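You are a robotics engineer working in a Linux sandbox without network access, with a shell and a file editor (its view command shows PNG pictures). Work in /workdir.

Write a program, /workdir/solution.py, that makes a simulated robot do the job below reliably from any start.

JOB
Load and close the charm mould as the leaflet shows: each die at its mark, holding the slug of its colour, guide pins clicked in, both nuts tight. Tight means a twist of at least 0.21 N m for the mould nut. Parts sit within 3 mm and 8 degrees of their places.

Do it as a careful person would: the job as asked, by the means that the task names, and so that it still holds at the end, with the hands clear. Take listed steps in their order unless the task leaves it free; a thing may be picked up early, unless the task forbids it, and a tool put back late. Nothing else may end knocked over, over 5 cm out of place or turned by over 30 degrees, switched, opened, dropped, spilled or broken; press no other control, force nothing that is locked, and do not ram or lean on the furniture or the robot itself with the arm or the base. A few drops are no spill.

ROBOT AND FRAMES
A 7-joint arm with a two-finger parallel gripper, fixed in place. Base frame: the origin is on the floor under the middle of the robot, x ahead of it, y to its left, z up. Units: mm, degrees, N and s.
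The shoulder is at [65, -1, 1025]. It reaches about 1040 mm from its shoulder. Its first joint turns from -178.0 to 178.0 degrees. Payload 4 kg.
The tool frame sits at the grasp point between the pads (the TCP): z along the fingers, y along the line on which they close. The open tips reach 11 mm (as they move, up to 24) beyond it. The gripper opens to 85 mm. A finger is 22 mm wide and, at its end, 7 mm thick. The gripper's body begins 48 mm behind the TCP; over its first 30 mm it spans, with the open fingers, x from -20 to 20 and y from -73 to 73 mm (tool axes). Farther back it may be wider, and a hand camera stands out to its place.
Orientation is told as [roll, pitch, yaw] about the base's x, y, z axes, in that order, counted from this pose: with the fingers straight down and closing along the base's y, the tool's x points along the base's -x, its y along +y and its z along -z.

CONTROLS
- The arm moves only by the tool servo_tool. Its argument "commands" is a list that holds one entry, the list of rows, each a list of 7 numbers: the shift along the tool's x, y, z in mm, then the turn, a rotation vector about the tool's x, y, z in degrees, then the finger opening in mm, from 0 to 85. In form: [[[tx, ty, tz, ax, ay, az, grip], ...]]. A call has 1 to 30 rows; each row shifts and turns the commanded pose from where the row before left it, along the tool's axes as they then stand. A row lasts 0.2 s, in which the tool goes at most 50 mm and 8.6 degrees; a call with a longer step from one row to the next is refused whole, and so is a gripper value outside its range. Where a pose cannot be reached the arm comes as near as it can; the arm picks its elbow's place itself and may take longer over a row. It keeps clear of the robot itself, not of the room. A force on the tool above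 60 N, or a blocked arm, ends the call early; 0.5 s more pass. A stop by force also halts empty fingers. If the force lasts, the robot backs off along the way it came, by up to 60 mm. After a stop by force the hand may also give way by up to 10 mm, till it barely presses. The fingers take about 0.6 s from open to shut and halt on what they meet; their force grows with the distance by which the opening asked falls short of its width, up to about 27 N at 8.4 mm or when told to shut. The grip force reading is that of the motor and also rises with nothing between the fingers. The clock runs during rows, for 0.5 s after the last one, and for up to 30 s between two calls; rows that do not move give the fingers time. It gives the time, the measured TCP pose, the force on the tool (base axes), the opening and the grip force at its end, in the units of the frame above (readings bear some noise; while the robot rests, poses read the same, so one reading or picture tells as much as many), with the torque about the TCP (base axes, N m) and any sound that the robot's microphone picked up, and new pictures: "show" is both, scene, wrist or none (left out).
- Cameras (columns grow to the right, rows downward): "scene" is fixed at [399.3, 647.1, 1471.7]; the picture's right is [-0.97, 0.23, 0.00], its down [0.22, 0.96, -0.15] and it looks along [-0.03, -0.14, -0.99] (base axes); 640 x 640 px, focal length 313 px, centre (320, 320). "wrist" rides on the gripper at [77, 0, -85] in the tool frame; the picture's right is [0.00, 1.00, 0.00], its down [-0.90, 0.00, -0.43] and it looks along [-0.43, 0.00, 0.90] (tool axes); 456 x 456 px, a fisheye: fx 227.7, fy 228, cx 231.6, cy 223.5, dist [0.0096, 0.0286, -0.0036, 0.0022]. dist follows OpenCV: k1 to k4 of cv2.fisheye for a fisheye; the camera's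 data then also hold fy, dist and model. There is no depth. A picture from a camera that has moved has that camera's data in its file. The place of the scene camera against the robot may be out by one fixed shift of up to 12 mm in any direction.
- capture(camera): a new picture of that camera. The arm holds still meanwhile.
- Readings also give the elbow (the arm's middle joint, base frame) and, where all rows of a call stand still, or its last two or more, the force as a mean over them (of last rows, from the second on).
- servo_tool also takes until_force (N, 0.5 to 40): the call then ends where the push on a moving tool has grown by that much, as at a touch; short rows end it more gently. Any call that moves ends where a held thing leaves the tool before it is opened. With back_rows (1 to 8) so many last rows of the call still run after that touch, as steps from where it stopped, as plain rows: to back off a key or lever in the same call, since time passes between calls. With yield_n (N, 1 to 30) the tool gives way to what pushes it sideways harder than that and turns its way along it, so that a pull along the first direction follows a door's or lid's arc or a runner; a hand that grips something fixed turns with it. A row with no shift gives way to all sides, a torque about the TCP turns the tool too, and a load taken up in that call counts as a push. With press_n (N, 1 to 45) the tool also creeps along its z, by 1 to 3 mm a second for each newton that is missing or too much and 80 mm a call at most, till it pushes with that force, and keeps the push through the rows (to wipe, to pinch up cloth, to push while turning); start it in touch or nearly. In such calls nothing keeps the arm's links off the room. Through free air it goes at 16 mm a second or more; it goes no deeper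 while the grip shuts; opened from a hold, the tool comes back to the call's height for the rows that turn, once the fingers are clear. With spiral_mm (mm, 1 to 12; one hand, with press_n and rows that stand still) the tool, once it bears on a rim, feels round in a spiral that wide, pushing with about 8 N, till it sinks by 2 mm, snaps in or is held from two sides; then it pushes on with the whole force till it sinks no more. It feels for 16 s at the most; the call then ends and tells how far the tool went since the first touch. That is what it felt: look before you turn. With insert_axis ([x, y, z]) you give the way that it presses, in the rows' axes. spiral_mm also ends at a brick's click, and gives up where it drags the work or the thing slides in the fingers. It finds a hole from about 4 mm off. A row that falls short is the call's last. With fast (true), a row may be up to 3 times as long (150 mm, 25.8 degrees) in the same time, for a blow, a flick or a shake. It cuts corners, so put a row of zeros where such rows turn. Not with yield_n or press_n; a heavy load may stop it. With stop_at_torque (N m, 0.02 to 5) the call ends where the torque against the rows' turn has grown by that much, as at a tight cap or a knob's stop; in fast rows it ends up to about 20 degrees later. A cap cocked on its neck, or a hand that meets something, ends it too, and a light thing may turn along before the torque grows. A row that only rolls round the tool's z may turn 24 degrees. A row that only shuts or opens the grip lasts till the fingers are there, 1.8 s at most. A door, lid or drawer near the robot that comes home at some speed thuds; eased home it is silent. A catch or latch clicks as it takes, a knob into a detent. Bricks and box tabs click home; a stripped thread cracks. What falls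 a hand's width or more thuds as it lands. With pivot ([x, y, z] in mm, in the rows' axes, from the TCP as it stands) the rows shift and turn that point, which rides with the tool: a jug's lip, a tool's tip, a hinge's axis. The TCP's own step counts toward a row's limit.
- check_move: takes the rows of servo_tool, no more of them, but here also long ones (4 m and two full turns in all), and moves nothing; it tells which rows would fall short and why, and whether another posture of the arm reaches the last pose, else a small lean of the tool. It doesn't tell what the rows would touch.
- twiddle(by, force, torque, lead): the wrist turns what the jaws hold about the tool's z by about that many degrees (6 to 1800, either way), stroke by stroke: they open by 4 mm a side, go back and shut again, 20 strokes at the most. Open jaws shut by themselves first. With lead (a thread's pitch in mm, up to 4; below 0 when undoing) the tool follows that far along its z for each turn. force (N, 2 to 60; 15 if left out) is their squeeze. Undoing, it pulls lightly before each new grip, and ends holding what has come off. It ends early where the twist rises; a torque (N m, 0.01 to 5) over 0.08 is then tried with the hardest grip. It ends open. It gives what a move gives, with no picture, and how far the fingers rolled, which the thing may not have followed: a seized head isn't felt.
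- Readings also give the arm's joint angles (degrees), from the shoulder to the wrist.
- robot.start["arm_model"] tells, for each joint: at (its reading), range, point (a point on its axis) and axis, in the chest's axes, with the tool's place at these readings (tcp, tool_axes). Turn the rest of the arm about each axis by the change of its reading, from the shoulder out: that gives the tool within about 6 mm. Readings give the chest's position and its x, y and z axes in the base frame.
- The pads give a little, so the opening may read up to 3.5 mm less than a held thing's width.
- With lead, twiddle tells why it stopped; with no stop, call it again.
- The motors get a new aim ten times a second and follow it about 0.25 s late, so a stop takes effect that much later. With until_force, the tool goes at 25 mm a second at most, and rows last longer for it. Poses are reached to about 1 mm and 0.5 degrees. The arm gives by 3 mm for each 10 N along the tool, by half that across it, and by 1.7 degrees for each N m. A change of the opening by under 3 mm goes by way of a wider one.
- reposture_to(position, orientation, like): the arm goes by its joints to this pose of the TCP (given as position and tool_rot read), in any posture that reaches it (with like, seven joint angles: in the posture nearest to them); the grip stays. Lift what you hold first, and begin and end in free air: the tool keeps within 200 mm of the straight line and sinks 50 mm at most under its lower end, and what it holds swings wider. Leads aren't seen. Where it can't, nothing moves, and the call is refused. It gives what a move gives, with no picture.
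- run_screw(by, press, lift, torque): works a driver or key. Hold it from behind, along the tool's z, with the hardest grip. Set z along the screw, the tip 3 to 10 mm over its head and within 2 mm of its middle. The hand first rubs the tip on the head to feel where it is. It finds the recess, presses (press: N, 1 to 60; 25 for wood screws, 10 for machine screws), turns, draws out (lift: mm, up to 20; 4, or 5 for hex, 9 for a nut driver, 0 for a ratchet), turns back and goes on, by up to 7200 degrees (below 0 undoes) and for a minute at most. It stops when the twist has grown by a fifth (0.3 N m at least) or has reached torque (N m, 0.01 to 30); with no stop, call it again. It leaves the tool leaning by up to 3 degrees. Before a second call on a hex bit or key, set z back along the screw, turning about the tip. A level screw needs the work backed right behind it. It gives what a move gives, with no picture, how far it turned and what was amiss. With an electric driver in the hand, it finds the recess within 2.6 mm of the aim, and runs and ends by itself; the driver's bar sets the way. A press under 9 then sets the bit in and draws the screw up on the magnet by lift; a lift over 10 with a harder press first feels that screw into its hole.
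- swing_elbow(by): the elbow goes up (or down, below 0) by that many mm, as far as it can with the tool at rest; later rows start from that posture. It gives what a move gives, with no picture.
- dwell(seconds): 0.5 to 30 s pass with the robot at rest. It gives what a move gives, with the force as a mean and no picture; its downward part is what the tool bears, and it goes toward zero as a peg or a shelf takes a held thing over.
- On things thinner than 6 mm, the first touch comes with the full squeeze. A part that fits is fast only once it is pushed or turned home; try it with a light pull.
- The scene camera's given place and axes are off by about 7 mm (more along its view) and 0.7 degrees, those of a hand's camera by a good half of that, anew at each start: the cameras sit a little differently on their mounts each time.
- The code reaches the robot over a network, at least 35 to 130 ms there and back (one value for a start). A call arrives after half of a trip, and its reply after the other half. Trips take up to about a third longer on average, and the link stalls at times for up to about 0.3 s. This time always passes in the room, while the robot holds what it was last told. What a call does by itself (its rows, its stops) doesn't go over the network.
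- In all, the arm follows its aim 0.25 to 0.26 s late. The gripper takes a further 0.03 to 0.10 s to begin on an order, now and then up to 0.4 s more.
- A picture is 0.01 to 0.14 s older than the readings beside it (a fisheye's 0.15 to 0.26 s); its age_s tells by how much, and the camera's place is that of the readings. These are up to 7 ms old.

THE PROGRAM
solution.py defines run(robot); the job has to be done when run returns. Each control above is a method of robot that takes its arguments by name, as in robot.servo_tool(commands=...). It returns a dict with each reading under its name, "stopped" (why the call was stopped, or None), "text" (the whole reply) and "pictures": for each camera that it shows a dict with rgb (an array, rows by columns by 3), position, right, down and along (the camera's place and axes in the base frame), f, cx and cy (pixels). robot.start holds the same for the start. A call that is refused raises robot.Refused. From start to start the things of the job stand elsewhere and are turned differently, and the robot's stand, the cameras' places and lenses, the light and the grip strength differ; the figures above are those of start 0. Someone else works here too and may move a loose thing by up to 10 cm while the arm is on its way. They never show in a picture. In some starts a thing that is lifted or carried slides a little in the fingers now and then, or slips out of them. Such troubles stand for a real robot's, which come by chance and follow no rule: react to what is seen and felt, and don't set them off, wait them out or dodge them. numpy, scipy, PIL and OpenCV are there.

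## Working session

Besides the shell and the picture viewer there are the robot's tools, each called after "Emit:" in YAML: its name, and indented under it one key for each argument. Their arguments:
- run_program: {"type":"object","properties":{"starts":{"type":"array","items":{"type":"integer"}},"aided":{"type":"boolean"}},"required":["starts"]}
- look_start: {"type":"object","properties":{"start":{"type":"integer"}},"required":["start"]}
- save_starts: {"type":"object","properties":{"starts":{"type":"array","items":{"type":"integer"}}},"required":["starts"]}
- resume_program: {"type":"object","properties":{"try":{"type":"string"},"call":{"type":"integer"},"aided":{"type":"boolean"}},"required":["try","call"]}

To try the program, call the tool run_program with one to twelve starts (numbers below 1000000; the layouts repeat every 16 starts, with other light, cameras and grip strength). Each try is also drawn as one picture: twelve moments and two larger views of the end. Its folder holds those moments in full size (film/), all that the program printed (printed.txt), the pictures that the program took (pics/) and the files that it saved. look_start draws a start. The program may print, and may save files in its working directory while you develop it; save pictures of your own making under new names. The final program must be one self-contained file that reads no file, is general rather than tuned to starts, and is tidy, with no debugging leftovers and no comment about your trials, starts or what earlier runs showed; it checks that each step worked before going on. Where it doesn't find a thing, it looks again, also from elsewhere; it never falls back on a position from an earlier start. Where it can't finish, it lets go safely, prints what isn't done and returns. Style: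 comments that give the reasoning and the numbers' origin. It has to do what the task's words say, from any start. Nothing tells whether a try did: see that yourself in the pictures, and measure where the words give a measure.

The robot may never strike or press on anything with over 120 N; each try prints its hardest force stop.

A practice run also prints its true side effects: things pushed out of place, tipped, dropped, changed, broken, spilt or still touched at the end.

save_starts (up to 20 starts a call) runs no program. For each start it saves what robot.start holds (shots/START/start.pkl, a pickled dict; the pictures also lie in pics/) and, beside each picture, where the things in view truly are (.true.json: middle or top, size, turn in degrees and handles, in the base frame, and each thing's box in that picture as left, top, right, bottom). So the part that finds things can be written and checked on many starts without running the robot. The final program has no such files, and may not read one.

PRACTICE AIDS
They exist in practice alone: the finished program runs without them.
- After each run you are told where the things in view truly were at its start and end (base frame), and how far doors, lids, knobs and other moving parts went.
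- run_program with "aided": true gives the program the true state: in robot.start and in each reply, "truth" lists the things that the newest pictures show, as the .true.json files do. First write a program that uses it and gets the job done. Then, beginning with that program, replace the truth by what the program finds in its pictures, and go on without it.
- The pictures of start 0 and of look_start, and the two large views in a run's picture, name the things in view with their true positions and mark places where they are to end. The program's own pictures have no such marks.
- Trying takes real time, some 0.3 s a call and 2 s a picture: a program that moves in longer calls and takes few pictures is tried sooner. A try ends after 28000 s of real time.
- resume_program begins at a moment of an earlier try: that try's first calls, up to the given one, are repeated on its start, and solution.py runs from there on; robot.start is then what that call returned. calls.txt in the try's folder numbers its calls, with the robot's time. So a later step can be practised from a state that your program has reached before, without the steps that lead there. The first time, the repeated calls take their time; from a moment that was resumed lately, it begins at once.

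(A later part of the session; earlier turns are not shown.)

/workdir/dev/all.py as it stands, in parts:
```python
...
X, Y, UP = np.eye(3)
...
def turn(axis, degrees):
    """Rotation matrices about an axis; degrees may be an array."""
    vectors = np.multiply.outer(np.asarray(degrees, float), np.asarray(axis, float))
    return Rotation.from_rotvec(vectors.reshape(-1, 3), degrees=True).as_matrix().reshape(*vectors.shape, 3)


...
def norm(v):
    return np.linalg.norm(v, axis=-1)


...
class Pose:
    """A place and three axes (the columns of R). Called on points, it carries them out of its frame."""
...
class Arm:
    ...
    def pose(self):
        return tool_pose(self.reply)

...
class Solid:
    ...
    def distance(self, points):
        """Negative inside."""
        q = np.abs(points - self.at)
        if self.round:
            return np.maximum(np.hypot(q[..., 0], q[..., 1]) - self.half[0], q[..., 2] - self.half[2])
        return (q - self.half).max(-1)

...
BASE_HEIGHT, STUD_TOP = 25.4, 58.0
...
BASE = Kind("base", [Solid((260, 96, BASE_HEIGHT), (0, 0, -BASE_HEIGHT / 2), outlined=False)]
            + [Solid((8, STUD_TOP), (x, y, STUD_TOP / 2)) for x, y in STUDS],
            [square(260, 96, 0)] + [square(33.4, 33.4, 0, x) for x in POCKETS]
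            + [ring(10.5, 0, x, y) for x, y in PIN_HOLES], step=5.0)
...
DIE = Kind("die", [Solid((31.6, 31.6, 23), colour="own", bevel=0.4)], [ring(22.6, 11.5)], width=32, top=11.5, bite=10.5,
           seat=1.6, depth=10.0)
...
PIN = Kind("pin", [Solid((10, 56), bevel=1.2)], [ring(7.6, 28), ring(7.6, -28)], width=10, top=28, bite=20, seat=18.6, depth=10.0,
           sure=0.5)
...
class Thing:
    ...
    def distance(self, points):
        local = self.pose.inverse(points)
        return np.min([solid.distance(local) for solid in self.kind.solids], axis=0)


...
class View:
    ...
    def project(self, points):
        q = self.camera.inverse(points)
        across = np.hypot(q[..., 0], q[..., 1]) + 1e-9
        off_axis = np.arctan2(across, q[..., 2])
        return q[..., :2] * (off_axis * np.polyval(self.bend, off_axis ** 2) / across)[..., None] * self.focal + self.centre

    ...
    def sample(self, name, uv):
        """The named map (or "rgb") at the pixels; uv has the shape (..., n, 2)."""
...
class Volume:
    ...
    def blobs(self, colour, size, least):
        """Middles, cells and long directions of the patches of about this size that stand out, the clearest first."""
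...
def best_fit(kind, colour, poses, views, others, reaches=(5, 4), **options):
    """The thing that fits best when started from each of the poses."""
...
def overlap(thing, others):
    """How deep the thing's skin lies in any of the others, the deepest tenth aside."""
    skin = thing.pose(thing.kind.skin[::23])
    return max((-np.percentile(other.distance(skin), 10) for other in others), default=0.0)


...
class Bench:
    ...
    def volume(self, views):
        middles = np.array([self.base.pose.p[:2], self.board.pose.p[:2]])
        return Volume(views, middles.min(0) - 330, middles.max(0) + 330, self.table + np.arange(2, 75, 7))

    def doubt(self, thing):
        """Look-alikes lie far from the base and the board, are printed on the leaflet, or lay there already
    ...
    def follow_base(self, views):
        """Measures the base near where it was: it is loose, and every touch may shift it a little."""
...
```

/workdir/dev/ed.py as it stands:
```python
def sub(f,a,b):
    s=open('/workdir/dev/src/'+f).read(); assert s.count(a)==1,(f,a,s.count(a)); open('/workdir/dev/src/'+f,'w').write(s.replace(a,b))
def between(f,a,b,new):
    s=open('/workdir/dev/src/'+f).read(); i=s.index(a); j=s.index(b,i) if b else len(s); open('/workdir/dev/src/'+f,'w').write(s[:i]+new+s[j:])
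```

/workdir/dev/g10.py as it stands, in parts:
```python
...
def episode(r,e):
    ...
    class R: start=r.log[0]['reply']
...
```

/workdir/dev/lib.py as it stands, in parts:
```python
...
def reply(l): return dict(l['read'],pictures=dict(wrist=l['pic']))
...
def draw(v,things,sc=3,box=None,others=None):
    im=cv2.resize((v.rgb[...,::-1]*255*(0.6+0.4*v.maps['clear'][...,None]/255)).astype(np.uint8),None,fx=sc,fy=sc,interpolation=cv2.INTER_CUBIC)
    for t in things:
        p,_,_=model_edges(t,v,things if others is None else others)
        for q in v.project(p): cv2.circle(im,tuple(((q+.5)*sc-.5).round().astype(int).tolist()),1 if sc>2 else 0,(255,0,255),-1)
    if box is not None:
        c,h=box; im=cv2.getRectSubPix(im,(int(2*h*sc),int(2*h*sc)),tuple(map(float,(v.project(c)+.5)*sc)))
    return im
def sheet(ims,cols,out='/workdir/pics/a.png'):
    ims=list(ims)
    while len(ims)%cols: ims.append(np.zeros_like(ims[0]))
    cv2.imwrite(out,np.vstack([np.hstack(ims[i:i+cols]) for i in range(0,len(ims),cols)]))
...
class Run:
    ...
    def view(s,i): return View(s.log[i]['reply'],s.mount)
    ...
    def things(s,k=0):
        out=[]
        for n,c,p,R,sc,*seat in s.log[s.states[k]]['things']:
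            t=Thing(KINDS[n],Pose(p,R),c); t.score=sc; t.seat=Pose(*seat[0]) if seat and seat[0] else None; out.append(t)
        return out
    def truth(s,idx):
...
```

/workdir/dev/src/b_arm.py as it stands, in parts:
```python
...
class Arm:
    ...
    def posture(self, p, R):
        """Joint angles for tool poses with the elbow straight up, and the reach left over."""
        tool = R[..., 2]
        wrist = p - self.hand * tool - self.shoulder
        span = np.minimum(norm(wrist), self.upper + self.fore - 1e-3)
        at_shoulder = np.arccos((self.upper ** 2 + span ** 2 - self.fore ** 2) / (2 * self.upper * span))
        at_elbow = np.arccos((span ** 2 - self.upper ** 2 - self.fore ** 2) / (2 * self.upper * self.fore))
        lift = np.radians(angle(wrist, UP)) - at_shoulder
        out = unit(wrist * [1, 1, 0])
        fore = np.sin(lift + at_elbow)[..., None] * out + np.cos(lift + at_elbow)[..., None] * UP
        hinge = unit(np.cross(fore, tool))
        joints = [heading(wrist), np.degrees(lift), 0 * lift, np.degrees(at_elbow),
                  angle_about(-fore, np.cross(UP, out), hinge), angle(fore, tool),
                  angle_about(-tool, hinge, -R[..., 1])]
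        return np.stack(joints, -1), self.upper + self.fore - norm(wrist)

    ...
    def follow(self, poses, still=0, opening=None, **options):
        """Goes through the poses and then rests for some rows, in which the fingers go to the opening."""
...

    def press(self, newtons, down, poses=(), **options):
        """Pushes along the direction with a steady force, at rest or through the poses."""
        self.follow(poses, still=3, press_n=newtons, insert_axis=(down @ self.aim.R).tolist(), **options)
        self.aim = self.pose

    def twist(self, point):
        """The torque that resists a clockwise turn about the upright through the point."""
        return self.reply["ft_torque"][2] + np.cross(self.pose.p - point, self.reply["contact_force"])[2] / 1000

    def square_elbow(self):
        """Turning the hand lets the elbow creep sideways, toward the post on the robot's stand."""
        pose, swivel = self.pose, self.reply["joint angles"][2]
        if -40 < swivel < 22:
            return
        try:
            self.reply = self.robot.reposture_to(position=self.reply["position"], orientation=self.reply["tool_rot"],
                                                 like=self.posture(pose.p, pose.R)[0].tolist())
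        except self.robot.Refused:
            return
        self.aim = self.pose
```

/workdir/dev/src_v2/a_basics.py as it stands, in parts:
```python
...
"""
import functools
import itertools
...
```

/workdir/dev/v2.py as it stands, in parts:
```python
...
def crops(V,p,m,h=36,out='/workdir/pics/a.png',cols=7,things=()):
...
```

```bash
cd /workdir/dev; cat > w3.py <<'E'
from lib import *
r=Run('015_start94'); th=r.things(2)
ims=[]
for i in (175,176,184,186):
    v=r.view(i); T=r.truth([i]); b=[t for t in T if t.kind is BASE]
    ims.append(draw(v,b,1.5)); print([(t.pose.p,t.tilt) for t in T if t.kind is PIN])
sheet(ims,2)
E
python3 w3.py; python3 dg.py 015_start82 141 183 | cut -c1-170 | grep -v PIC$ | head -50
```

```text
[(array([273., 608., 824.]), 1), (array([196., 402., 910.]), 179)]
[(array([273., 608., 824.]), 1), (array([198., 400., 844.]), 179)]
[(array([273., 608., 824.]), 1), (array([197., 424., 811.]), 90)]
[(array([273., 608., 824.]), 1), (array([197., 424., 811.]), 90)]
 [141] 286.5 2 [659.7,332.6,900.9] [0.4,21.4,-104.3] F [0.4,-0.1,-0.7] w 10.3 
 grip pin [ 0.02 -0.04 0.02] [-0. 0. 0.] err[-0.5 0.3 -1.3] tilt 0/1
 base 0.73 [-0.25 0.13 0.01] err[-1. 0.5 -0.2] tilt 0/0 yaw-0.2
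 base 0.69 [0.1 0.06 0.01] err[-0.9 0.6 -0.2] tilt 0/0 yaw-0.1
 [144] 293.3 2 [294.2,748.3,870.1] [0.0,21.8,-106.0] F [0.2,0.1,1.1] w 10.3 
 [145] 294.6 4 {uf3.5} [295.3,750.2,865.6] [0.0,21.9,-106.0] F [1.4,1.7,-1.2] w 10.3 {STOP4 f} 
< lower cpu 0.01 short 6.1
 [146] 297.2 10 {uf16} [296.0,751.8,862.0] [-0.2,22.7,-106.1] F [0.8,-2.1,11.6] w 10.3 
 [147] 298.5 1 [295.8,751.8,861.8] [-0.1,22.7,-106.1] F [0.05,0.16,0.09] w 16.3 
 base 0.77 [-0.12 -0.04 0.01] err[-1. 0.6 -0.2] tilt 0/0 yaw-0.2
 [150] 304.2 1 [292.3,746.4,898.2] [0.1,21.9,-119.9] F [0.14,0.08,0.0] w 0.0 
 [151] 305.2 2 [297.4,756.3,888.0] [0.1,21.9,-119.9] F [0.0,-0.5,-1.0] w 0.0 
 [152] 306.1 2 [296.9,755.3,889.1] [0.1,21.9,-119.9] F [0.7,-0.1,0.4] w 0.0 
 [153] 308.3 8 {uf24} [296.7,756.8,880.0] [-0.2,22.8,-119.9] F [-0.4,-0.9,12.0] w 0.0 
 [154] 309.1 1 [295.2,752.1,879.4] [0.2,21.5,-120.2] F [-0.3,-0.1,1.8] w 0.0 
< push_home SETBACK the pin does not click in
 [155] 310.0 2 [297.5,752.9,904.2] [0.4,21.1,-120.2] F [-0.2,-0.7,0.7] w 0.0 
< free_hand cpu 0.01 
 [159] 317.8 repos [207.5,739.8,868.5] [0.5,24.5,-119.9] F [-0.1,0.1,-0.3] w 6.3 
 [162] 326.1 repos [499.4,284.9,914.5] [0.1,0.0,120.1] F [-1.1,-0.1,-0.2] w 6.3 
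 [165] 336.4 repos [424.3,276.7,889.3] [-0.3,24.8,-100.0] F [0.4,0.2,0.1] w 6.3 
 [167] 341.6 repos [462.5,379.2,916.3] [-0.4,0.4,-140.1] F [0.1,-0.1,0.4] w 6.3 
 [169] 347.3 repos [289.1,416.4,887.2] [0.0,25.2,179.8] F [0.0,0.2,0.5] w 6.3 
< stock cpu 10.38 15
 base 0.61 err[-0.9 0.2 -0.3] tilt 0/0 yaw-0.0
 board 0.63 -
 leaflet 0.58 -
 plate 0.74 err[-0.8 0.6 -0.9] tilt 0/0 yaw0.1
 nut 0.84 err[-0.5 0.8 0.3] tilt 0/0
 nut 0.83 err[0.3 0.9 0.3] tilt 0/0
 collar 0.89 err[ 0.2 0.9 -0.2] tilt 0/0
 collar 0.79 err[ 0.1 0.6 -0.2] tilt 0/0
 pin 0.77 err[-0.1 0.4 -0.1] tilt 1/0
 pin 0.54 err[-0.4 0.3 0.1] tilt 2/3
 [173] 362.9 repos [262.7,642.5,921.8] [0.2,0.1,-39.7] F [-1.2,-0.3,-0.2] w 6.3 
 base 0.81 [0.03 0.4 0.01] err[-0.9 0.6 -0.3] tilt 0/0 yaw-0.2
 [176] 370.1 1 [290.0,745.7,898.4] [-0.2,22.1,-120.1] F [0.05,-0.07,0.35] w 0.0 
 [177] 371.0 2 [296.6,755.2,889.1] [-0.1,22.0,-120.1] F [0.5,-0.7,-0.2] w 0.0 
 [178] 373.2 8 {uf24} [296.7,758.9,879.3] [-0.5,23.0,-120.1] F [-0.8,-0.4,14.2] w 0.0 
 [179] 373.9 1 [296.8,752.0,878.7] [0.5,21.0,-119.8] F [0.3,0.7,1.9] w 0.0 {heard: snap} 
< push_home cpu 1.99 
 base 0.83 [-0.3 -0.15 0.01] err[-1.2 0.4 -0.3] tilt 0/0 yaw-0.1
 [181] 376.1 1 [297.9,751.7,890.8] [0.6,20.8,-119.8] F [0.4,-0.1,0.2] w 0.0 
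< confirm cpu 0.89 off 1.1 -0.0 0.5
```

View /workdir/pics/a.png

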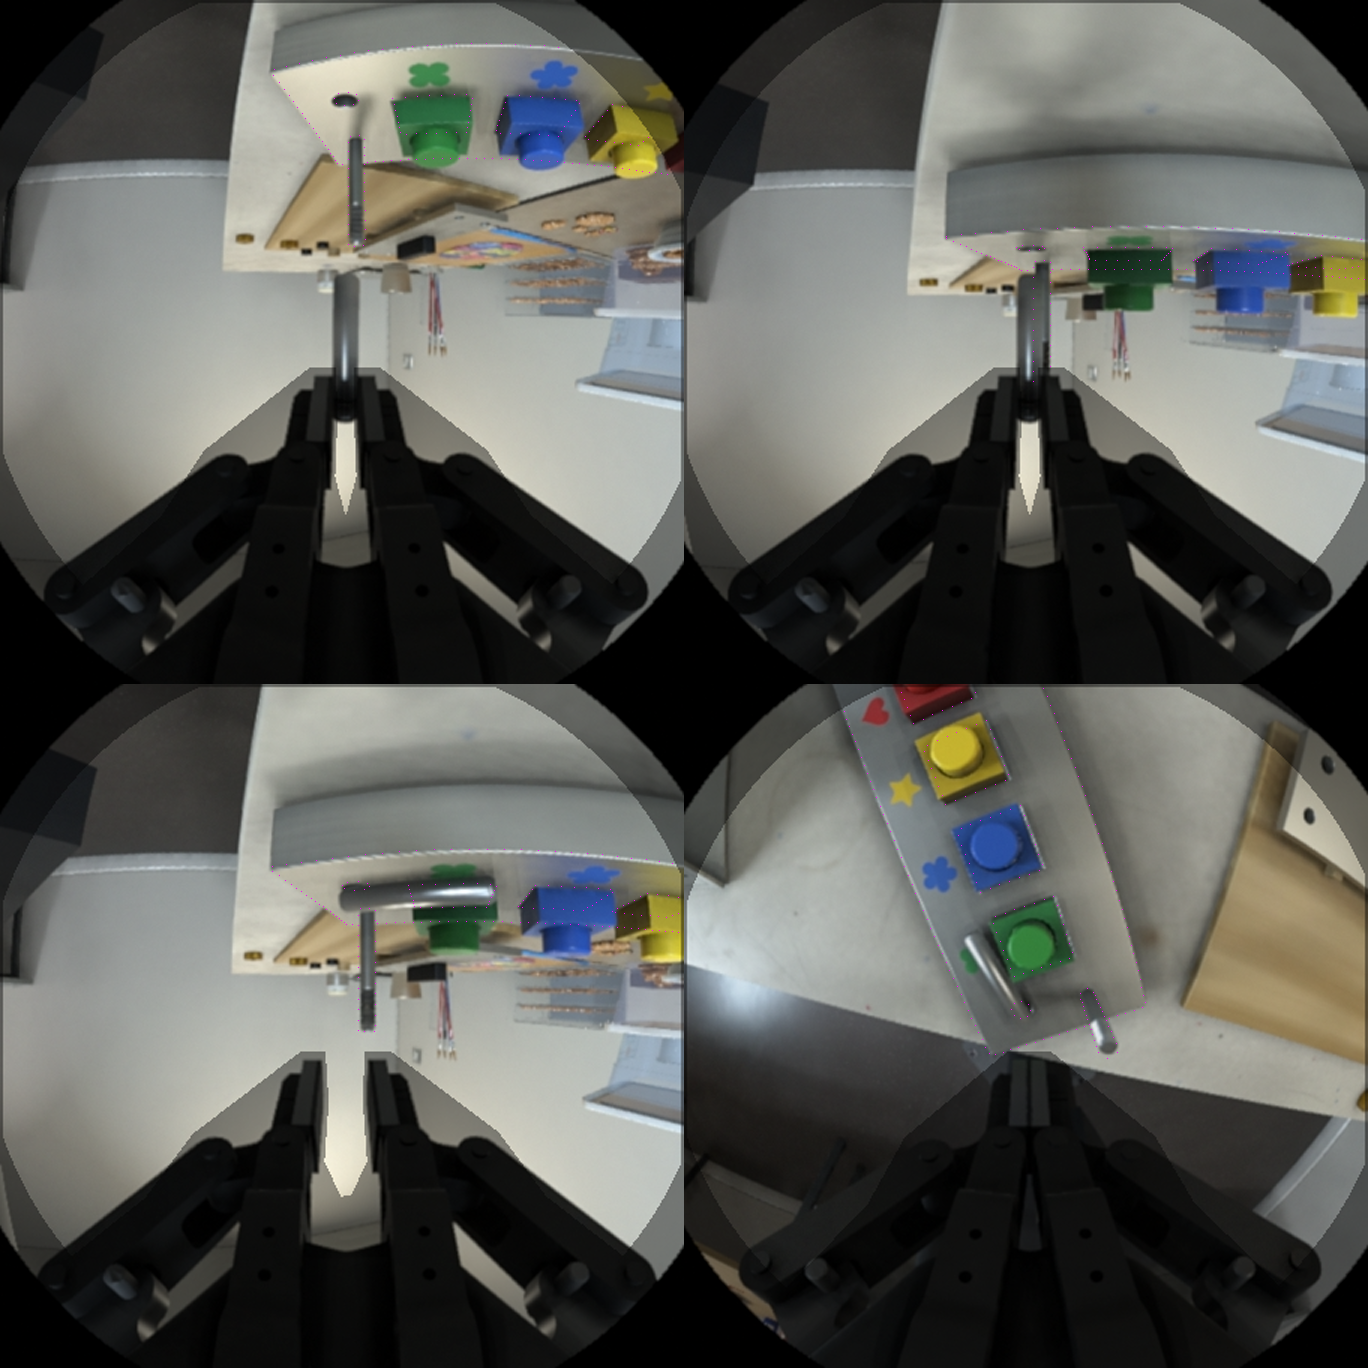

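```bash
cd /workdir/dev; grep -H "slipped\|slid " ../runs/01[2345]_*/printed.txt | cut -c9-130; cat > w4.py <<'E'
from lib import *
for f in sorted(glob.glob('/workdir/runs/01[45]_*')):
    n=f.split('/')[-1]; r=Run(n); prev=None
    for i,l in enumerate(r.log):
        if l['call']!='servo_tool': continue
        rep=l['reply']; 
        if prev and l['args']['commands'][0][-1][6]==0 and prev['args']['commands'][0][-1][6]==0 and prev['reply']['grip_width']>8 and rep['grip_width']<prev['reply']['grip_width']-5:
            print(n,i,'w',prev['reply']['grip_width'],'from',prev['reply']['position'],'to',rep['position'],'dt',round(rep['clock']-prev['reply']['clock'],1),str(rep['stopped'])[:60],rep.get('heard'))
        prev=l
E
python3 w4.py
```

```text
014_start69/printed.txt:Setback: the yellow slug slipped out.
014_start69/printed.txt:Setback: the pin slipped out.
014_start69/printed.txt:Setback: the nut slipped out.
014_start72/printed.txt:Setback: the plate slipped out.
014_start78/printed.txt:Setback: the yellow die slipped out.
014_start78/printed.txt:Setback: the yellow die slipped out.
014_start78/printed.txt:Setback: the blue die slipped out.
014_start78/printed.txt:Setback: the pin slipped out.
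015_start81/printed.txt:Setback: the blue die slipped out.
015_start81/printed.txt:Setback: the plate slipped out.
015_start82/printed.txt:slid yellow slug [-0.  -0.  -3.1] err[ 0.4 -0.4 -0.4] tilt 0/0
015_start82/printed.txt:slid plate [ 0.3 -0.5 -2.2] err[-0.2  0.2 -0.2] tilt 0/0 yaw0.2
015_start82/printed.txt:Setback: the nut slipped out.
015_start91/printed.txt:Setback: the yellow slug slipped out.
015_start91/printed.txt:Setback: the blue slug slipped out.
015_start91/printed.txt:Setback: the collar slipped out.
015_start94/printed.txt:Setback: the pin slipped out.
014_start66 425 w 26.4 from [277.9, 776.4, 879.2] to [276.3, 781.1, 888.5] dt 4.2 stopped in row 12: the held thing left the tool; the command None
014_start66 964 w 26.9 from [281.1, 773.5, 878.9] to [276.8, 777.4, 886.2] dt 3.9 stopped in row 12: the held thing left the tool; the command None
014_start66 1048 w 27.2 from [280.8, 773.9, 877.5] to [275.1, 776.4, 886.6] dt 2.8 stopped in row 9: the held thing left the tool; the commande None
014_start69 122 w 20.9 from [397.5, 387.5, 872.7] to [181.3, 664.9, 873.7] dt 4.1 dropped None
014_start69 217 w 9.6 from [554.2, 369.5, 901.3] to [390.0, 553.4, 904.2] dt 6.4 dropped None
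014_start69 312 w 27.4 from [425.8, 299.7, 869.7] to [349.2, 460.8, 872.4] dt 4.9 stopped in row 7: the held thing left the tool; the commande None
014_start72 170 w 18.0 from [518.9, 322.6, 875.8] to [389.0, 396.6, 891.4] dt 2.2 stopped in row 9: the held thing left the tool; the commande None
014_start72 478 w 27.7 from [305.1, 605.3, 871.5] to [315.2, 612.0, 877.4] dt 4.5 None None
014_start78 59 w 31.7 from [315.4, 360.8, 874.4] to [273.7, 453.9, 875.4] dt 2.6 dropped None
014_start78 85 w 32.0 from [260.8, 455.6, 876.4] to [240.2, 527.8, 874.4] dt 2.8 stopped in row 11: the held thing left the tool; the command None
014_start78 137 w 32.1 from [412.6, 175.9, 876.4] to [247.4, 454.6, 878.8] dt 2.6 stopped in row 11: the held thing left the tool; the command None
014_start78 258 w 10.0 from [602.7, 196.2, 899.1] to [510.3, 243.3, 899.3] dt 2.6 dropped None
015_start81 54 w 31.7 from [415.6, 237.8, 874.0] to [372.6, 374.9, 875.3] dt 2.9 dropped None
015_start81 181 w 17.8 from [449.3, 391.2, 875.4] to [425.2, 421.8, 880.1] dt 2.7 dropped None
015_start82 252 w 26.1 from [519.5, 285.7, 865.8] to [432.4, 454.7, 869.4] dt 1.9 stopped in row 7: the held thing left the tool; the commande None
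015_start91 123 w 20.8 from [388.5, 271.5, 868.2] to [275.3, 405.9, 870.4] dt 3.2 dropped None
015_start91 156 w 21.1 from [278.8, 382.0, 842.7] to [277.9, 382.1, 869.6] dt 1.1 None None
015_start91 245 w 19.9 from [567.7, 278.2, 865.2] to [464.4, 374.3, 871.4] dt 2.7 dropped None
015_start94 152 w 10.0 from [604.2, 198.4, 898.1] to [512.1, 245.7, 899.2] dt 2.5 dropped None
```

```bash
cd /workdir/dev; cat > w2.py <<'E'
from v2 import *
r=Run('015_start94')
j,V,T,more=episode(r,1)
c=[t for t in T if t.kind is PIN and t.tilt>45][0]; p=c.pose.p; print(p,len(V))
crops(V,p,'thin',h=50)
j.parts=[t for t in j.parts if t.seat or t.kind is not PIN]
j.follow_base(V)
vol=j.volume(V)
B=[b for b in vol.blobs('thin',10,0.05) if all(other.distance(b[0]) > 0 for other in j.things() if other.kind.radius < 50)]
print(len(B))
for k,(q,patch,l) in enumerate(B):
    if norm(q-p)<40: print(k,q,len(patch),l,round(j.doubt(Thing(DIE,Pose(q))),2))
for yaw in range(0,180,15):
    t=best_fit(PIN,None,[Pose(p,turn(UP,yaw)@turn(Y,90))],V,j.things()); print(yaw,round(t.score,2),t.pose.p,t.pose.R[:,2],round(overlap(t,j.things()),1))
E
python3 w2.py
```

```text
[197. 424. 811.] 17
137
99 [195.92 449.63 801.83] 984 82.58092459382564 0.0
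105 [200.92 399.63 801.83] 598 83.57364448511674 0.0
0 0.22 [196.79 424.36 810.77] [ 0.93  0.02 -0.37] 4.6
15 0.24 [198.6  425.32 811.81] [ 0.93  0.32 -0.18] 8.2
30 0.24 [196.06 423.59 811.32] [0.85 0.53 0.05] 5.2
45 0.32 [195.13 422.16 810.29] [0.73 0.67 0.13] 3.2
60 0.32 [197.3  422.78 812.02] [ 0.41  0.9  -0.1 ] -1.3
75 0.42 [197.22 424.04 809.52] [0.25 0.96 0.08] 0.1
90 0.62 [197.62 423.45 810.08] [0.02 1.   0.03] -0.8
105 0.42 [197.5  424.09 812.36] [-0.15  0.97  0.17] -1.4
120 0.34 [196.5  424.83 807.82] [-0.43  0.9  -0.  ] 1.6
135 0.31 [197.67 423.68 811.65] [-0.7   0.71 -0.01] -2.3
150 0.24 [197.4  422.88 810.44] [-0.89  0.44 -0.09] -0.9
165 0.25 [195.96 425.69 806.24] [-0.99  0.17  0.01] 5.2
```

View /workdir/pics/a.png

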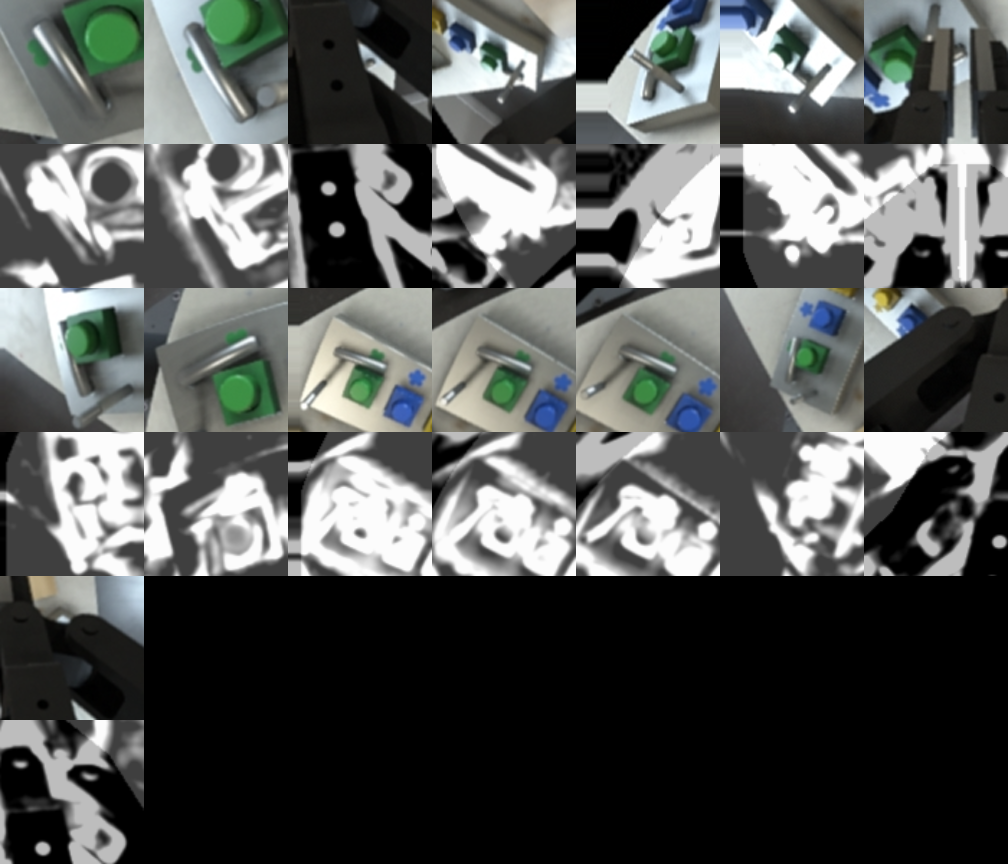

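```bash
cd /workdir/dev; cp -r src src_v3; cat > w5.py <<'E'
from v2 import *
def lying_pins(volume, table, noise=0.012, ends=1.0, sides=0.5, step=1.5):
    low, high = volume.points[0, 0, 0], volume.points[0, -1, -1]
    grid = np.dstack(np.meshgrid(*[np.arange(low[k], high[k], step) for k in (0, 1)], [0.0])).astype(np.float32)
    window = np.dstack(np.mgrid[-32:33, -32:33][::-1]) * step
    found = []
    for z in table + 5 + np.array([0, 9, 17, BASE_HEIGHT]):
        grid[..., 2] = z
        grain, count = 0, 0.3
        for view in volume.views:
            uv = view.project(grid)
            flat = np.sqrt(np.abs(view.sample("rgb", uv)))
            slope = (cv2.Sobel(flat, -1, 1, 0) + 1j * cv2.Sobel(flat, -1, 0, 1)) / 8
            weight = (view.sample("clear", uv) > 0.99) * (200 / np.maximum(norm(grid - view.camera.p), 200)) ** 2
            grain = grain + weight * (slope ** 2).sum(-1) / ((np.abs(slope) ** 2).sum(-1) + noise ** 2)
            count = count + weight
        grain /= count
        for way in range(0, 180, 10):
            a, b = np.abs(window @ turn(UP, way)[:2, :2]).transpose(2, 0, 1)
            band, beyond, beside = (a < 25) & (b < 6), (a > 32) & (a < 48) & (b < 6), (a < 25) & (b > 8) & (b < 14)
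            match = cv2.filter2D(-(grain * np.exp(-2j * np.radians(way))).real.astype(np.float32), -1, band / band.sum() - ends*beyond / beyond.sum() - sides * beside / beside.sum())
            found += [(match[j, i], Pose(grid[j, i], turn(UP, way) @ turn(Y, 90))) for j, i in np.argwhere((match > 0.1) & (match == cv2.dilate(match, np.ones((15, 15)))))]
    found.sort(key=lambda entry: -entry[0])
    kept = []
    for m, pose in found[:1500]:
        if all(norm((pose.p - other.p)[:2]) > 10 for _, other in kept): kept.append((m, pose))
    return kept
if __name__=='__main__':
  for name,e in (('015_start94',0),('015_start94',1),('014_start78',3),('014_start69',1)):
    r=Run(name); j,V,T,more=episode(r,e); V=V[:10]
    c=[t for t in T if t.kind is PIN and 45<t.tilt<135]
    if not c: print(name,e,'no lying pin'); continue
    p=c[0].pose.p; vol=j.volume(V)
    for kw in (dict(),dict(noise=.025),dict(noise=.006),dict(sides=0),dict(ends=.5)):
        t0=time.time(); K=lying_pins(vol,j.table,**kw)
        print(name,e,p,kw,f'{time.time()-t0:.0f}s',[(k,round(float(m),2),(q.p-p).round(0).tolist()) for k,(m,q) in enumerate(K) if norm((q.p-p)[:2])<10],[round(float(m),2) for m,q in K[:30:6]],flush=True)
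E
python3 w5.py
```

```text
015_start94 0 [484. 273. 794.] {} 11s [(47, 0.53, [-1.0, -2.0, -1.0])] [0.86, 0.68, 0.63, 0.61, 0.59]
015_start94 0 [484. 273. 794.] {'noise': 0.025} 12s [(7, 0.52, [-1.0, -2.0, -1.0])] [0.69, 0.53, 0.5, 0.47, 0.46]
015_start94 0 [484. 273. 794.] {'noise': 0.006} 11s [(111, 0.51, [-2.0, -4.0, -10.0]), (162, 0.47, [5.0, 4.0, -10.0])] [0.97, 0.8, 0.75, 0.72, 0.69]
015_start94 0 [484. 273. 794.] {'sides': 0} 10s [(0, 0.82, [-1.0, -2.0, -1.0]), (328, 0.34, [8.0, 5.0, -10.0])] [0.82, 0.73, 0.64, 0.61, 0.59]
015_start94 0 [484. 273. 794.] {'ends': 0.5} 10s [(10, 0.49, [-4.0, -4.0, -10.0]), (17, 0.46, [4.0, 4.0, -10.0])] [0.67, 0.51, 0.48, 0.46, 0.45]
015_start94 1 [197. 424. 811.] {} 9s [(7, 0.71, [-2.0, -3.0, -2.0]), (69, 0.48, [7.0, 4.0, -18.0])] [0.88, 0.71, 0.66, 0.64, 0.6]
015_start94 1 [197. 424. 811.] {'noise': 0.025} 10s [(2, 0.64, [-0.0, -3.0, -2.0]), (209, 0.28, [7.0, 4.0, -27.0])] [0.75, 0.54, 0.5, 0.48, 0.45]
015_start94 1 [197. 424. 811.] {'noise': 0.006} 11s [(19, 0.75, [-2.0, -3.0, -2.0]), (61, 0.57, [7.0, 4.0, -18.0])] [0.95, 0.81, 0.78, 0.75, 0.73]
015_start94 1 [197. 424. 811.] {'sides': 0} 11s [(1, 0.83, [-2.0, -3.0, -2.0]), (183, 0.4, [6.0, 4.0, -27.0])] [0.84, 0.73, 0.7, 0.65, 0.61]
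015_start94 1 [197. 424. 811.] {'ends': 0.5} 11s [(3, 0.57, [-2.0, -3.0, -2.0])] [0.69, 0.53, 0.5, 0.48, 0.47]
014_start78 3 [481. 262. 794.] {} 10s [(66, 0.48, [3.0, 1.0, 0.0])] [0.78, 0.66, 0.61, 0.59, 0.56]
014_start78 3 [481. 262. 794.] {'noise': 0.025} 10s [(7, 0.5, [1.0, 1.0, 0.0])] [0.63, 0.5, 0.48, 0.46, 0.44]
014_start78 3 [481. 262. 794.] {'noise': 0.006} 11s [(184, 0.43, [1.0, -5.0, -9.0])] [0.9, 0.78, 0.73, 0.7, 0.68]
014_start78 3 [481. 262. 794.] {'sides': 0} 9s [(6, 0.72, [1.0, 1.0, 0.0])] [0.82, 0.72, 0.65, 0.6, 0.58]
014_start78 3 [481. 262. 794.] {'ends': 0.5} 9s [(3, 0.5, [1.0, 1.0, 0.0])] [0.63, 0.48, 0.47, 0.45, 0.43]
014_start69 1 no lying pin
```

```bash
cd /workdir/dev; cat > w6.py <<'E'
from w5 import *
cases=[]
for name in ('014_start69','014_start78','015_start94'):
    r=Run(name)
    for e in range((len(r.states)-1)//2):
        idx=[i for i in r.pics if r.states[1+2*e]<i<r.states[2+2*e]]
        c=[t for t in r.truth(idx) if t.kind is PIN and 45<t.tilt<135]
        if c and len(idx)>=10: print(name,e,c[0].pose.p); cases.append((name,e))
for name,e in cases[:6]:
    r=Run(name); j,V,T,more=episode(r,e); V=V[:10]
    p=[t for t in T if t.kind is PIN and 45<t.tilt<135][0].pose.p; vol=j.volume(V)
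    for kw in (dict(noise=.025,sides=0),dict(noise=.04,sides=0),dict(noise=.025,sides=0.2,ends=.7),dict(noise=.04,sides=.2,ends=.7,step=2.0)):
        t0=time.time(); K=lying_pins(vol,j.table,**kw)
        print(name,e,kw,f'{time.time()-t0:.0f}s',[(k,round(float(m),2),(q.p-p).round(0).tolist()) for k,(m,q) in enumerate(K) if norm((q.p-p)[:2])<10][:1],[round(float(m),2) for m,q in K[:30:6]],flush=True)
E
python3 w6.py
```

```text
014_start78 3 [481. 262. 794.]
014_start78 4 [481. 262. 794.]
014_start78 5 [481. 262. 794.]
014_start78 6 [481. 262. 794.]
015_start94 0 [484. 273. 794.]
015_start94 1 [197. 424. 811.]
015_start94 2 [197. 424. 811.]
015_start94 3 [197. 424. 811.]
015_start94 4 [197. 424. 811.]
015_start94 5 [197. 424. 811.]
014_start78 3 {'noise': 0.025, 'sides': 0} 12s [(0, 0.67, [1.0, 1.0, 0.0])] [0.67, 0.52, 0.49, 0.46, 0.45]
014_start78 3 {'noise': 0.04, 'sides': 0} 11s [(0, 0.58, [-0.0, -2.0, 0.0])] [0.58, 0.42, 0.4, 0.38, 0.37]
014_start78 3 {'noise': 0.025, 'sides': 0.2, 'ends': 0.7} 9s [(0, 0.61, [1.0, 1.0, 0.0])] [0.61, 0.45, 0.41, 0.39, 0.38]
014_start78 3 {'noise': 0.04, 'sides': 0.2, 'ends': 0.7, 'step': 2.0} 6s [(0, 0.54, [1.0, 1.0, 0.0])] [0.54, 0.45, 0.41, 0.38, 0.37]
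014_start78 4 {'noise': 0.025, 'sides': 0} 10s [(4, 0.63, [1.0, -2.0, 0.0])] [0.76, 0.6, 0.54, 0.53, 0.49]
014_start78 4 {'noise': 0.04, 'sides': 0} 9s [(3, 0.55, [1.0, -2.0, 0.0])] [0.68, 0.53, 0.44, 0.42, 0.4]
014_start78 4 {'noise': 0.025, 'sides': 0.2, 'ends': 0.7} 10s [(2, 0.57, [-1.0, -0.0, 0.0])] [0.68, 0.53, 0.45, 0.43, 0.41]
014_start78 4 {'noise': 0.04, 'sides': 0.2, 'ends': 0.7, 'step': 2.0} 7s [(6, 0.5, [1.0, 1.0, 0.0])] [0.59, 0.5, 0.46, 0.42, 0.39]
014_start78 5 {'noise': 0.025, 'sides': 0} 9s [(0, 0.65, [-0.0, -0.0, 0.0])] [0.65, 0.53, 0.51, 0.5, 0.48]
014_start78 5 {'noise': 0.04, 'sides': 0} 9s [(0, 0.57, [-0.0, -0.0, 0.0])] [0.57, 0.43, 0.42, 0.41, 0.39]
014_start78 5 {'noise': 0.025, 'sides': 0.2, 'ends': 0.7} 9s [(0, 0.6, [-0.0, -0.0, 0.0])] [0.6, 0.47, 0.45, 0.44, 0.42]
014_start78 5 {'noise': 0.04, 'sides': 0.2, 'ends': 0.7, 'step': 2.0} 6s [(1, 0.53, [-1.0, -1.0, 0.0])] [0.53, 0.46, 0.43, 0.42, 0.4]
014_start78 6 {'noise': 0.025, 'sides': 0} 10s [(1, 0.66, [1.0, -2.0, 0.0])] [0.68, 0.59, 0.54, 0.51, 0.5]
014_start78 6 {'noise': 0.04, 'sides': 0} 10s [(1, 0.57, [1.0, -2.0, 0.0])] [0.59, 0.52, 0.47, 0.43, 0.41]
014_start78 6 {'noise': 0.025, 'sides': 0.2, 'ends': 0.7} 10s [(0, 0.6, [1.0, -0.0, 0.0])] [0.6, 0.5, 0.47, 0.44, 0.42]
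014_start78 6 {'noise': 0.04, 'sides': 0.2, 'ends': 0.7, 'step': 2.0} 6s [(3, 0.53, [1.0, 1.0, 0.0])] [0.55, 0.5, 0.45, 0.42, 0.39]
015_start94 0 {'noise': 0.025, 'sides': 0} 10s [(0, 0.71, [-1.0, -2.0, -1.0])] [0.71, 0.53, 0.5, 0.48, 0.47]
015_start94 0 {'noise': 0.04, 'sides': 0} 9s [(0, 0.6, [-1.0, -2.0, -1.0])] [0.6, 0.44, 0.41, 0.4, 0.37]
015_start94 0 {'noise': 0.025, 'sides': 0.2, 'ends': 0.7} 9s [(0, 0.62, [-1.0, -2.0, -1.0])] [0.62, 0.45, 0.43, 0.4, 0.38]
015_start94 0 {'noise': 0.04, 'sides': 0.2, 'ends': 0.7, 'step': 2.0} 6s [(1, 0.56, [-0.0, -2.0, -1.0])] [0.57, 0.47, 0.41, 0.4, 0.39]
015_start94 1 {'noise': 0.025, 'sides': 0} 9s [(0, 0.72, [-0.0, -3.0, -2.0])] [0.72, 0.57, 0.52, 0.47, 0.46]
015_start94 1 {'noise': 0.04, 'sides': 0} 9s [(0, 0.64, [-0.0, -3.0, -2.0])] [0.64, 0.46, 0.43, 0.39, 0.38]
015_start94 1 {'noise': 0.025, 'sides': 0.2, 'ends': 0.7} 8s [(0, 0.63, [-0.0, -2.0, -2.0])] [0.63, 0.48, 0.44, 0.41, 0.38]
015_start94 1 {'noise': 0.04, 'sides': 0.2, 'ends': 0.7, 'step': 2.0} 6s [(0, 0.58, [-1.0, -1.0, -2.0])] [0.58, 0.46, 0.42, 0.4, 0.38]
```

```bash
cd /workdir/dev; grep -H "not where\|did not close\|not to be seen" ../runs/01[234]_*/printed.txt | cut -c9-120 | uniq -c; cat > w7.py <<'E'
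from lib import *
for f in sorted(glob.glob('/workdir/runs/01[345]_*')):
    n=f.split('/')[-1]
    try: r=Run(n)
    except Exception as e: print(n,'x'); continue
    seen={}
    for i,l in enumerate(r.log):
        if l['call']=='state' or not l['reply'].get('pictures'): continue
        for t in l['reply'].get('truth') or []:
            nm=t['name']
            if any(k in nm for k in ('slug','pin','collar','nut')): continue
            c=np.array(t.get('centre') or t.get('top') or [0,0,0],float)
            if sum(o['name']==nm for o in l['reply']['truth'])>1: continue
            if nm in seen and 12<norm(c-seen[nm])<130 and abs(c[2]-seen[nm][2])<3 and c[2]<825: print(n,i,l['reply']['clock'],nm,seen[nm],c)
            seen[nm]=c
E
python3 w7.py 2>&1 | head -40
```

```text
      1 012_start36/printed.txt:setback yellow slug the yellow slug is not where it was
      1 012_start36/printed.txt:    raise Setback(f"the {thing} is not where it was")
      1 012_start36/printed.txt:<run_path>.Setback: the yellow slug is not where it was
      1 012_start40/printed.txt:setback plate the base is not where it was
      1 012_start40/printed.txt:    raise Setback("the base is not where it was")
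      1 012_start40/printed.txt:<run_path>.Setback: the base is not where it was
      1 012_start46/printed.txt:setback plate the base is not where it was
      1 012_start46/printed.txt:    raise Setback("the base is not where it was")
      1 012_start46/printed.txt:<run_path>.Setback: the base is not where it was
      1 013_start54/printed.txt:setback yellow die the yellow die is not where it was
      1 013_start54/printed.txt:setback collar the collar is not where it was
      1 013_start54/printed.txt:    raise Setback(f"the {thing} is not where it was")
      1 013_start54/printed.txt:<run_path>.Setback: the collar is not where it was
      2 014_start64/printed.txt:Setback: the green die is not to be seen.
      1 014_start69/printed.txt:Setback: the jaws did not close on the yellow slug.
      1 014_start69/printed.txt:Setback: the jaws did not close on the nut.
      1 014_start69/printed.txt:Setback: the mould is not to be seen.
      2 014_start78/printed.txt:Setback: the pin is not where it was.
013_start54 37 105.3 star die [314. 409. 800.] [384. 351. 800.]
013_start54 64 146.9 flower charm [485. 766. 816.] [470. 781. 817.]
013_start54 80 172.7 flower charm [470. 781. 817.] [485. 766. 816.]
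013_start54 121 237.6 flower charm [485. 766. 816.] [470. 781. 817.]
013_start54 135 260.3 flower charm [470. 781. 817.] [485. 766. 816.]
013_start54 187 354.8 flower charm [485. 766. 816.] [470. 781. 817.]
014_start70 57 151.1 flower charm [485. 766. 816.] [470. 781. 817.]
014_start70 70 172.6 flower charm [470. 781. 817.] [485. 766. 816.]
014_start70 117 247.3 flower charm [485. 766. 816.] [470. 781. 817.]
014_start70 125 262.3 flower charm [470. 781. 817.] [485. 766. 816.]
014_start70 176 354.0 flower charm [485. 766. 816.] [470. 781. 817.]
014_start70 199 399.2 flower charm [470. 781. 817.] [485. 766. 816.]
014_start72 170 355.0 pressure plate [520. 322. 814.] [470. 353. 814.]
014_start78 85 219.7 star die [261. 457. 817.] [247. 500. 817.]
015_start81 20 87.7 butterfly die [317. 332. 800.] [370. 290. 800.]
015_start81 41 119.4 bottle top [265. 829. 791.] [214. 779. 791.]
015_start81 167 353.0 flower charm [434. 745. 817.] [450. 730. 816.]
015_start81 184 379.0 pressure plate [449. 392. 814.] [425. 422. 814.]
```

```bash
cd /workdir/dev; cat ed.py; cat > p1.py <<'E'
from ed import *
# ---- arm
sub('b_arm.py','span = np.minimum(norm(wrist), self.upper + self.fore - 1e-3)','span = np.clip(norm(wrist), abs(self.upper - self.fore) + 1e-3, self.upper + self.fore - 1e-3)')
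between('b_arm.py','    def press(','    def twist(','''    def press(self, newtons, down, poses=(), **options):
        """Pushes along the direction with a steady force, at rest or through the poses. A hard push takes longer to build."""
        self.follow(poses, still=max(newtons // 2, 3), press_n=newtons, insert_axis=(down @ self.aim.R).tolist(), **options)
        self.aim = self.pose

    def feel_for_hole(self):
        """Circles on a rim, and tells whether the held thing sank. If not, the commanded pose has strayed."""
        self.press(6, -UP, spiral_mm=4)
        sank = bool(self.reply["stopped"])
        if not sank:
            self.repose(self.reply["joint angles"])
        return sank

''')
between('b_arm.py','    def square_elbow(',None,'''    def repose(self, joints):
        """Takes the posture nearest to these joint angles, with the tool staying where it is."""
        with contextlib.suppress(self.robot.Refused):
            self.reply = self.robot.reposture_to(position=self.reply["position"], orientation=self.reply["tool_rot"], like=list(joints))
            self.aim = self.pose

    def square_elbow(self):
        """Turning the hand lets the elbow creep sideways, toward the post on the robot's stand."""
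        if not -40 < self.reply["joint angles"][2] < 22:
            self.repose(self.posture(self.pose.p, self.pose.R)[0].tolist())


''')
sub('a_basics.py','import functools','import contextlib\nimport functools')
E
python3 p1.py; tail -22 src/b_arm.py
```

```text
def sub(f,a,b):
    s=open('/workdir/dev/src/'+f).read(); assert s.count(a)==1,(f,a,s.count(a)); open('/workdir/dev/src/'+f,'w').write(s.replace(a,b))
def between(f,a,b,new):
    s=open('/workdir/dev/src/'+f).read(); i=s.index(a); j=s.index(b,i) if b else len(s); open('/workdir/dev/src/'+f,'w').write(s[:i]+new+s[j:])
        self.press(6, -UP, spiral_mm=4)
        sank = bool(self.reply["stopped"])
        if not sank:
            self.repose(self.reply["joint angles"])
        return sank

    def twist(self, point):
        """The torque that resists a clockwise turn about the upright through the point."""
        return self.reply["ft_torque"][2] + np.cross(self.pose.p - point, self.reply["contact_force"])[2] / 1000

    def repose(self, joints):
        """Takes the posture nearest to these joint angles, with the tool staying where it is."""
        with contextlib.suppress(self.robot.Refused):
            self.reply = self.robot.reposture_to(position=self.reply["position"], orientation=self.reply["tool_rot"], like=list(joints))
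            self.aim = self.pose

    def square_elbow(self):
        """Turning the hand lets the elbow creep sideways, toward the post on the robot's stand."""
        if not -40 < self.reply["joint angles"][2] < 22:
            self.repose(self.posture(self.pose.p, self.pose.R)[0].tolist())
```

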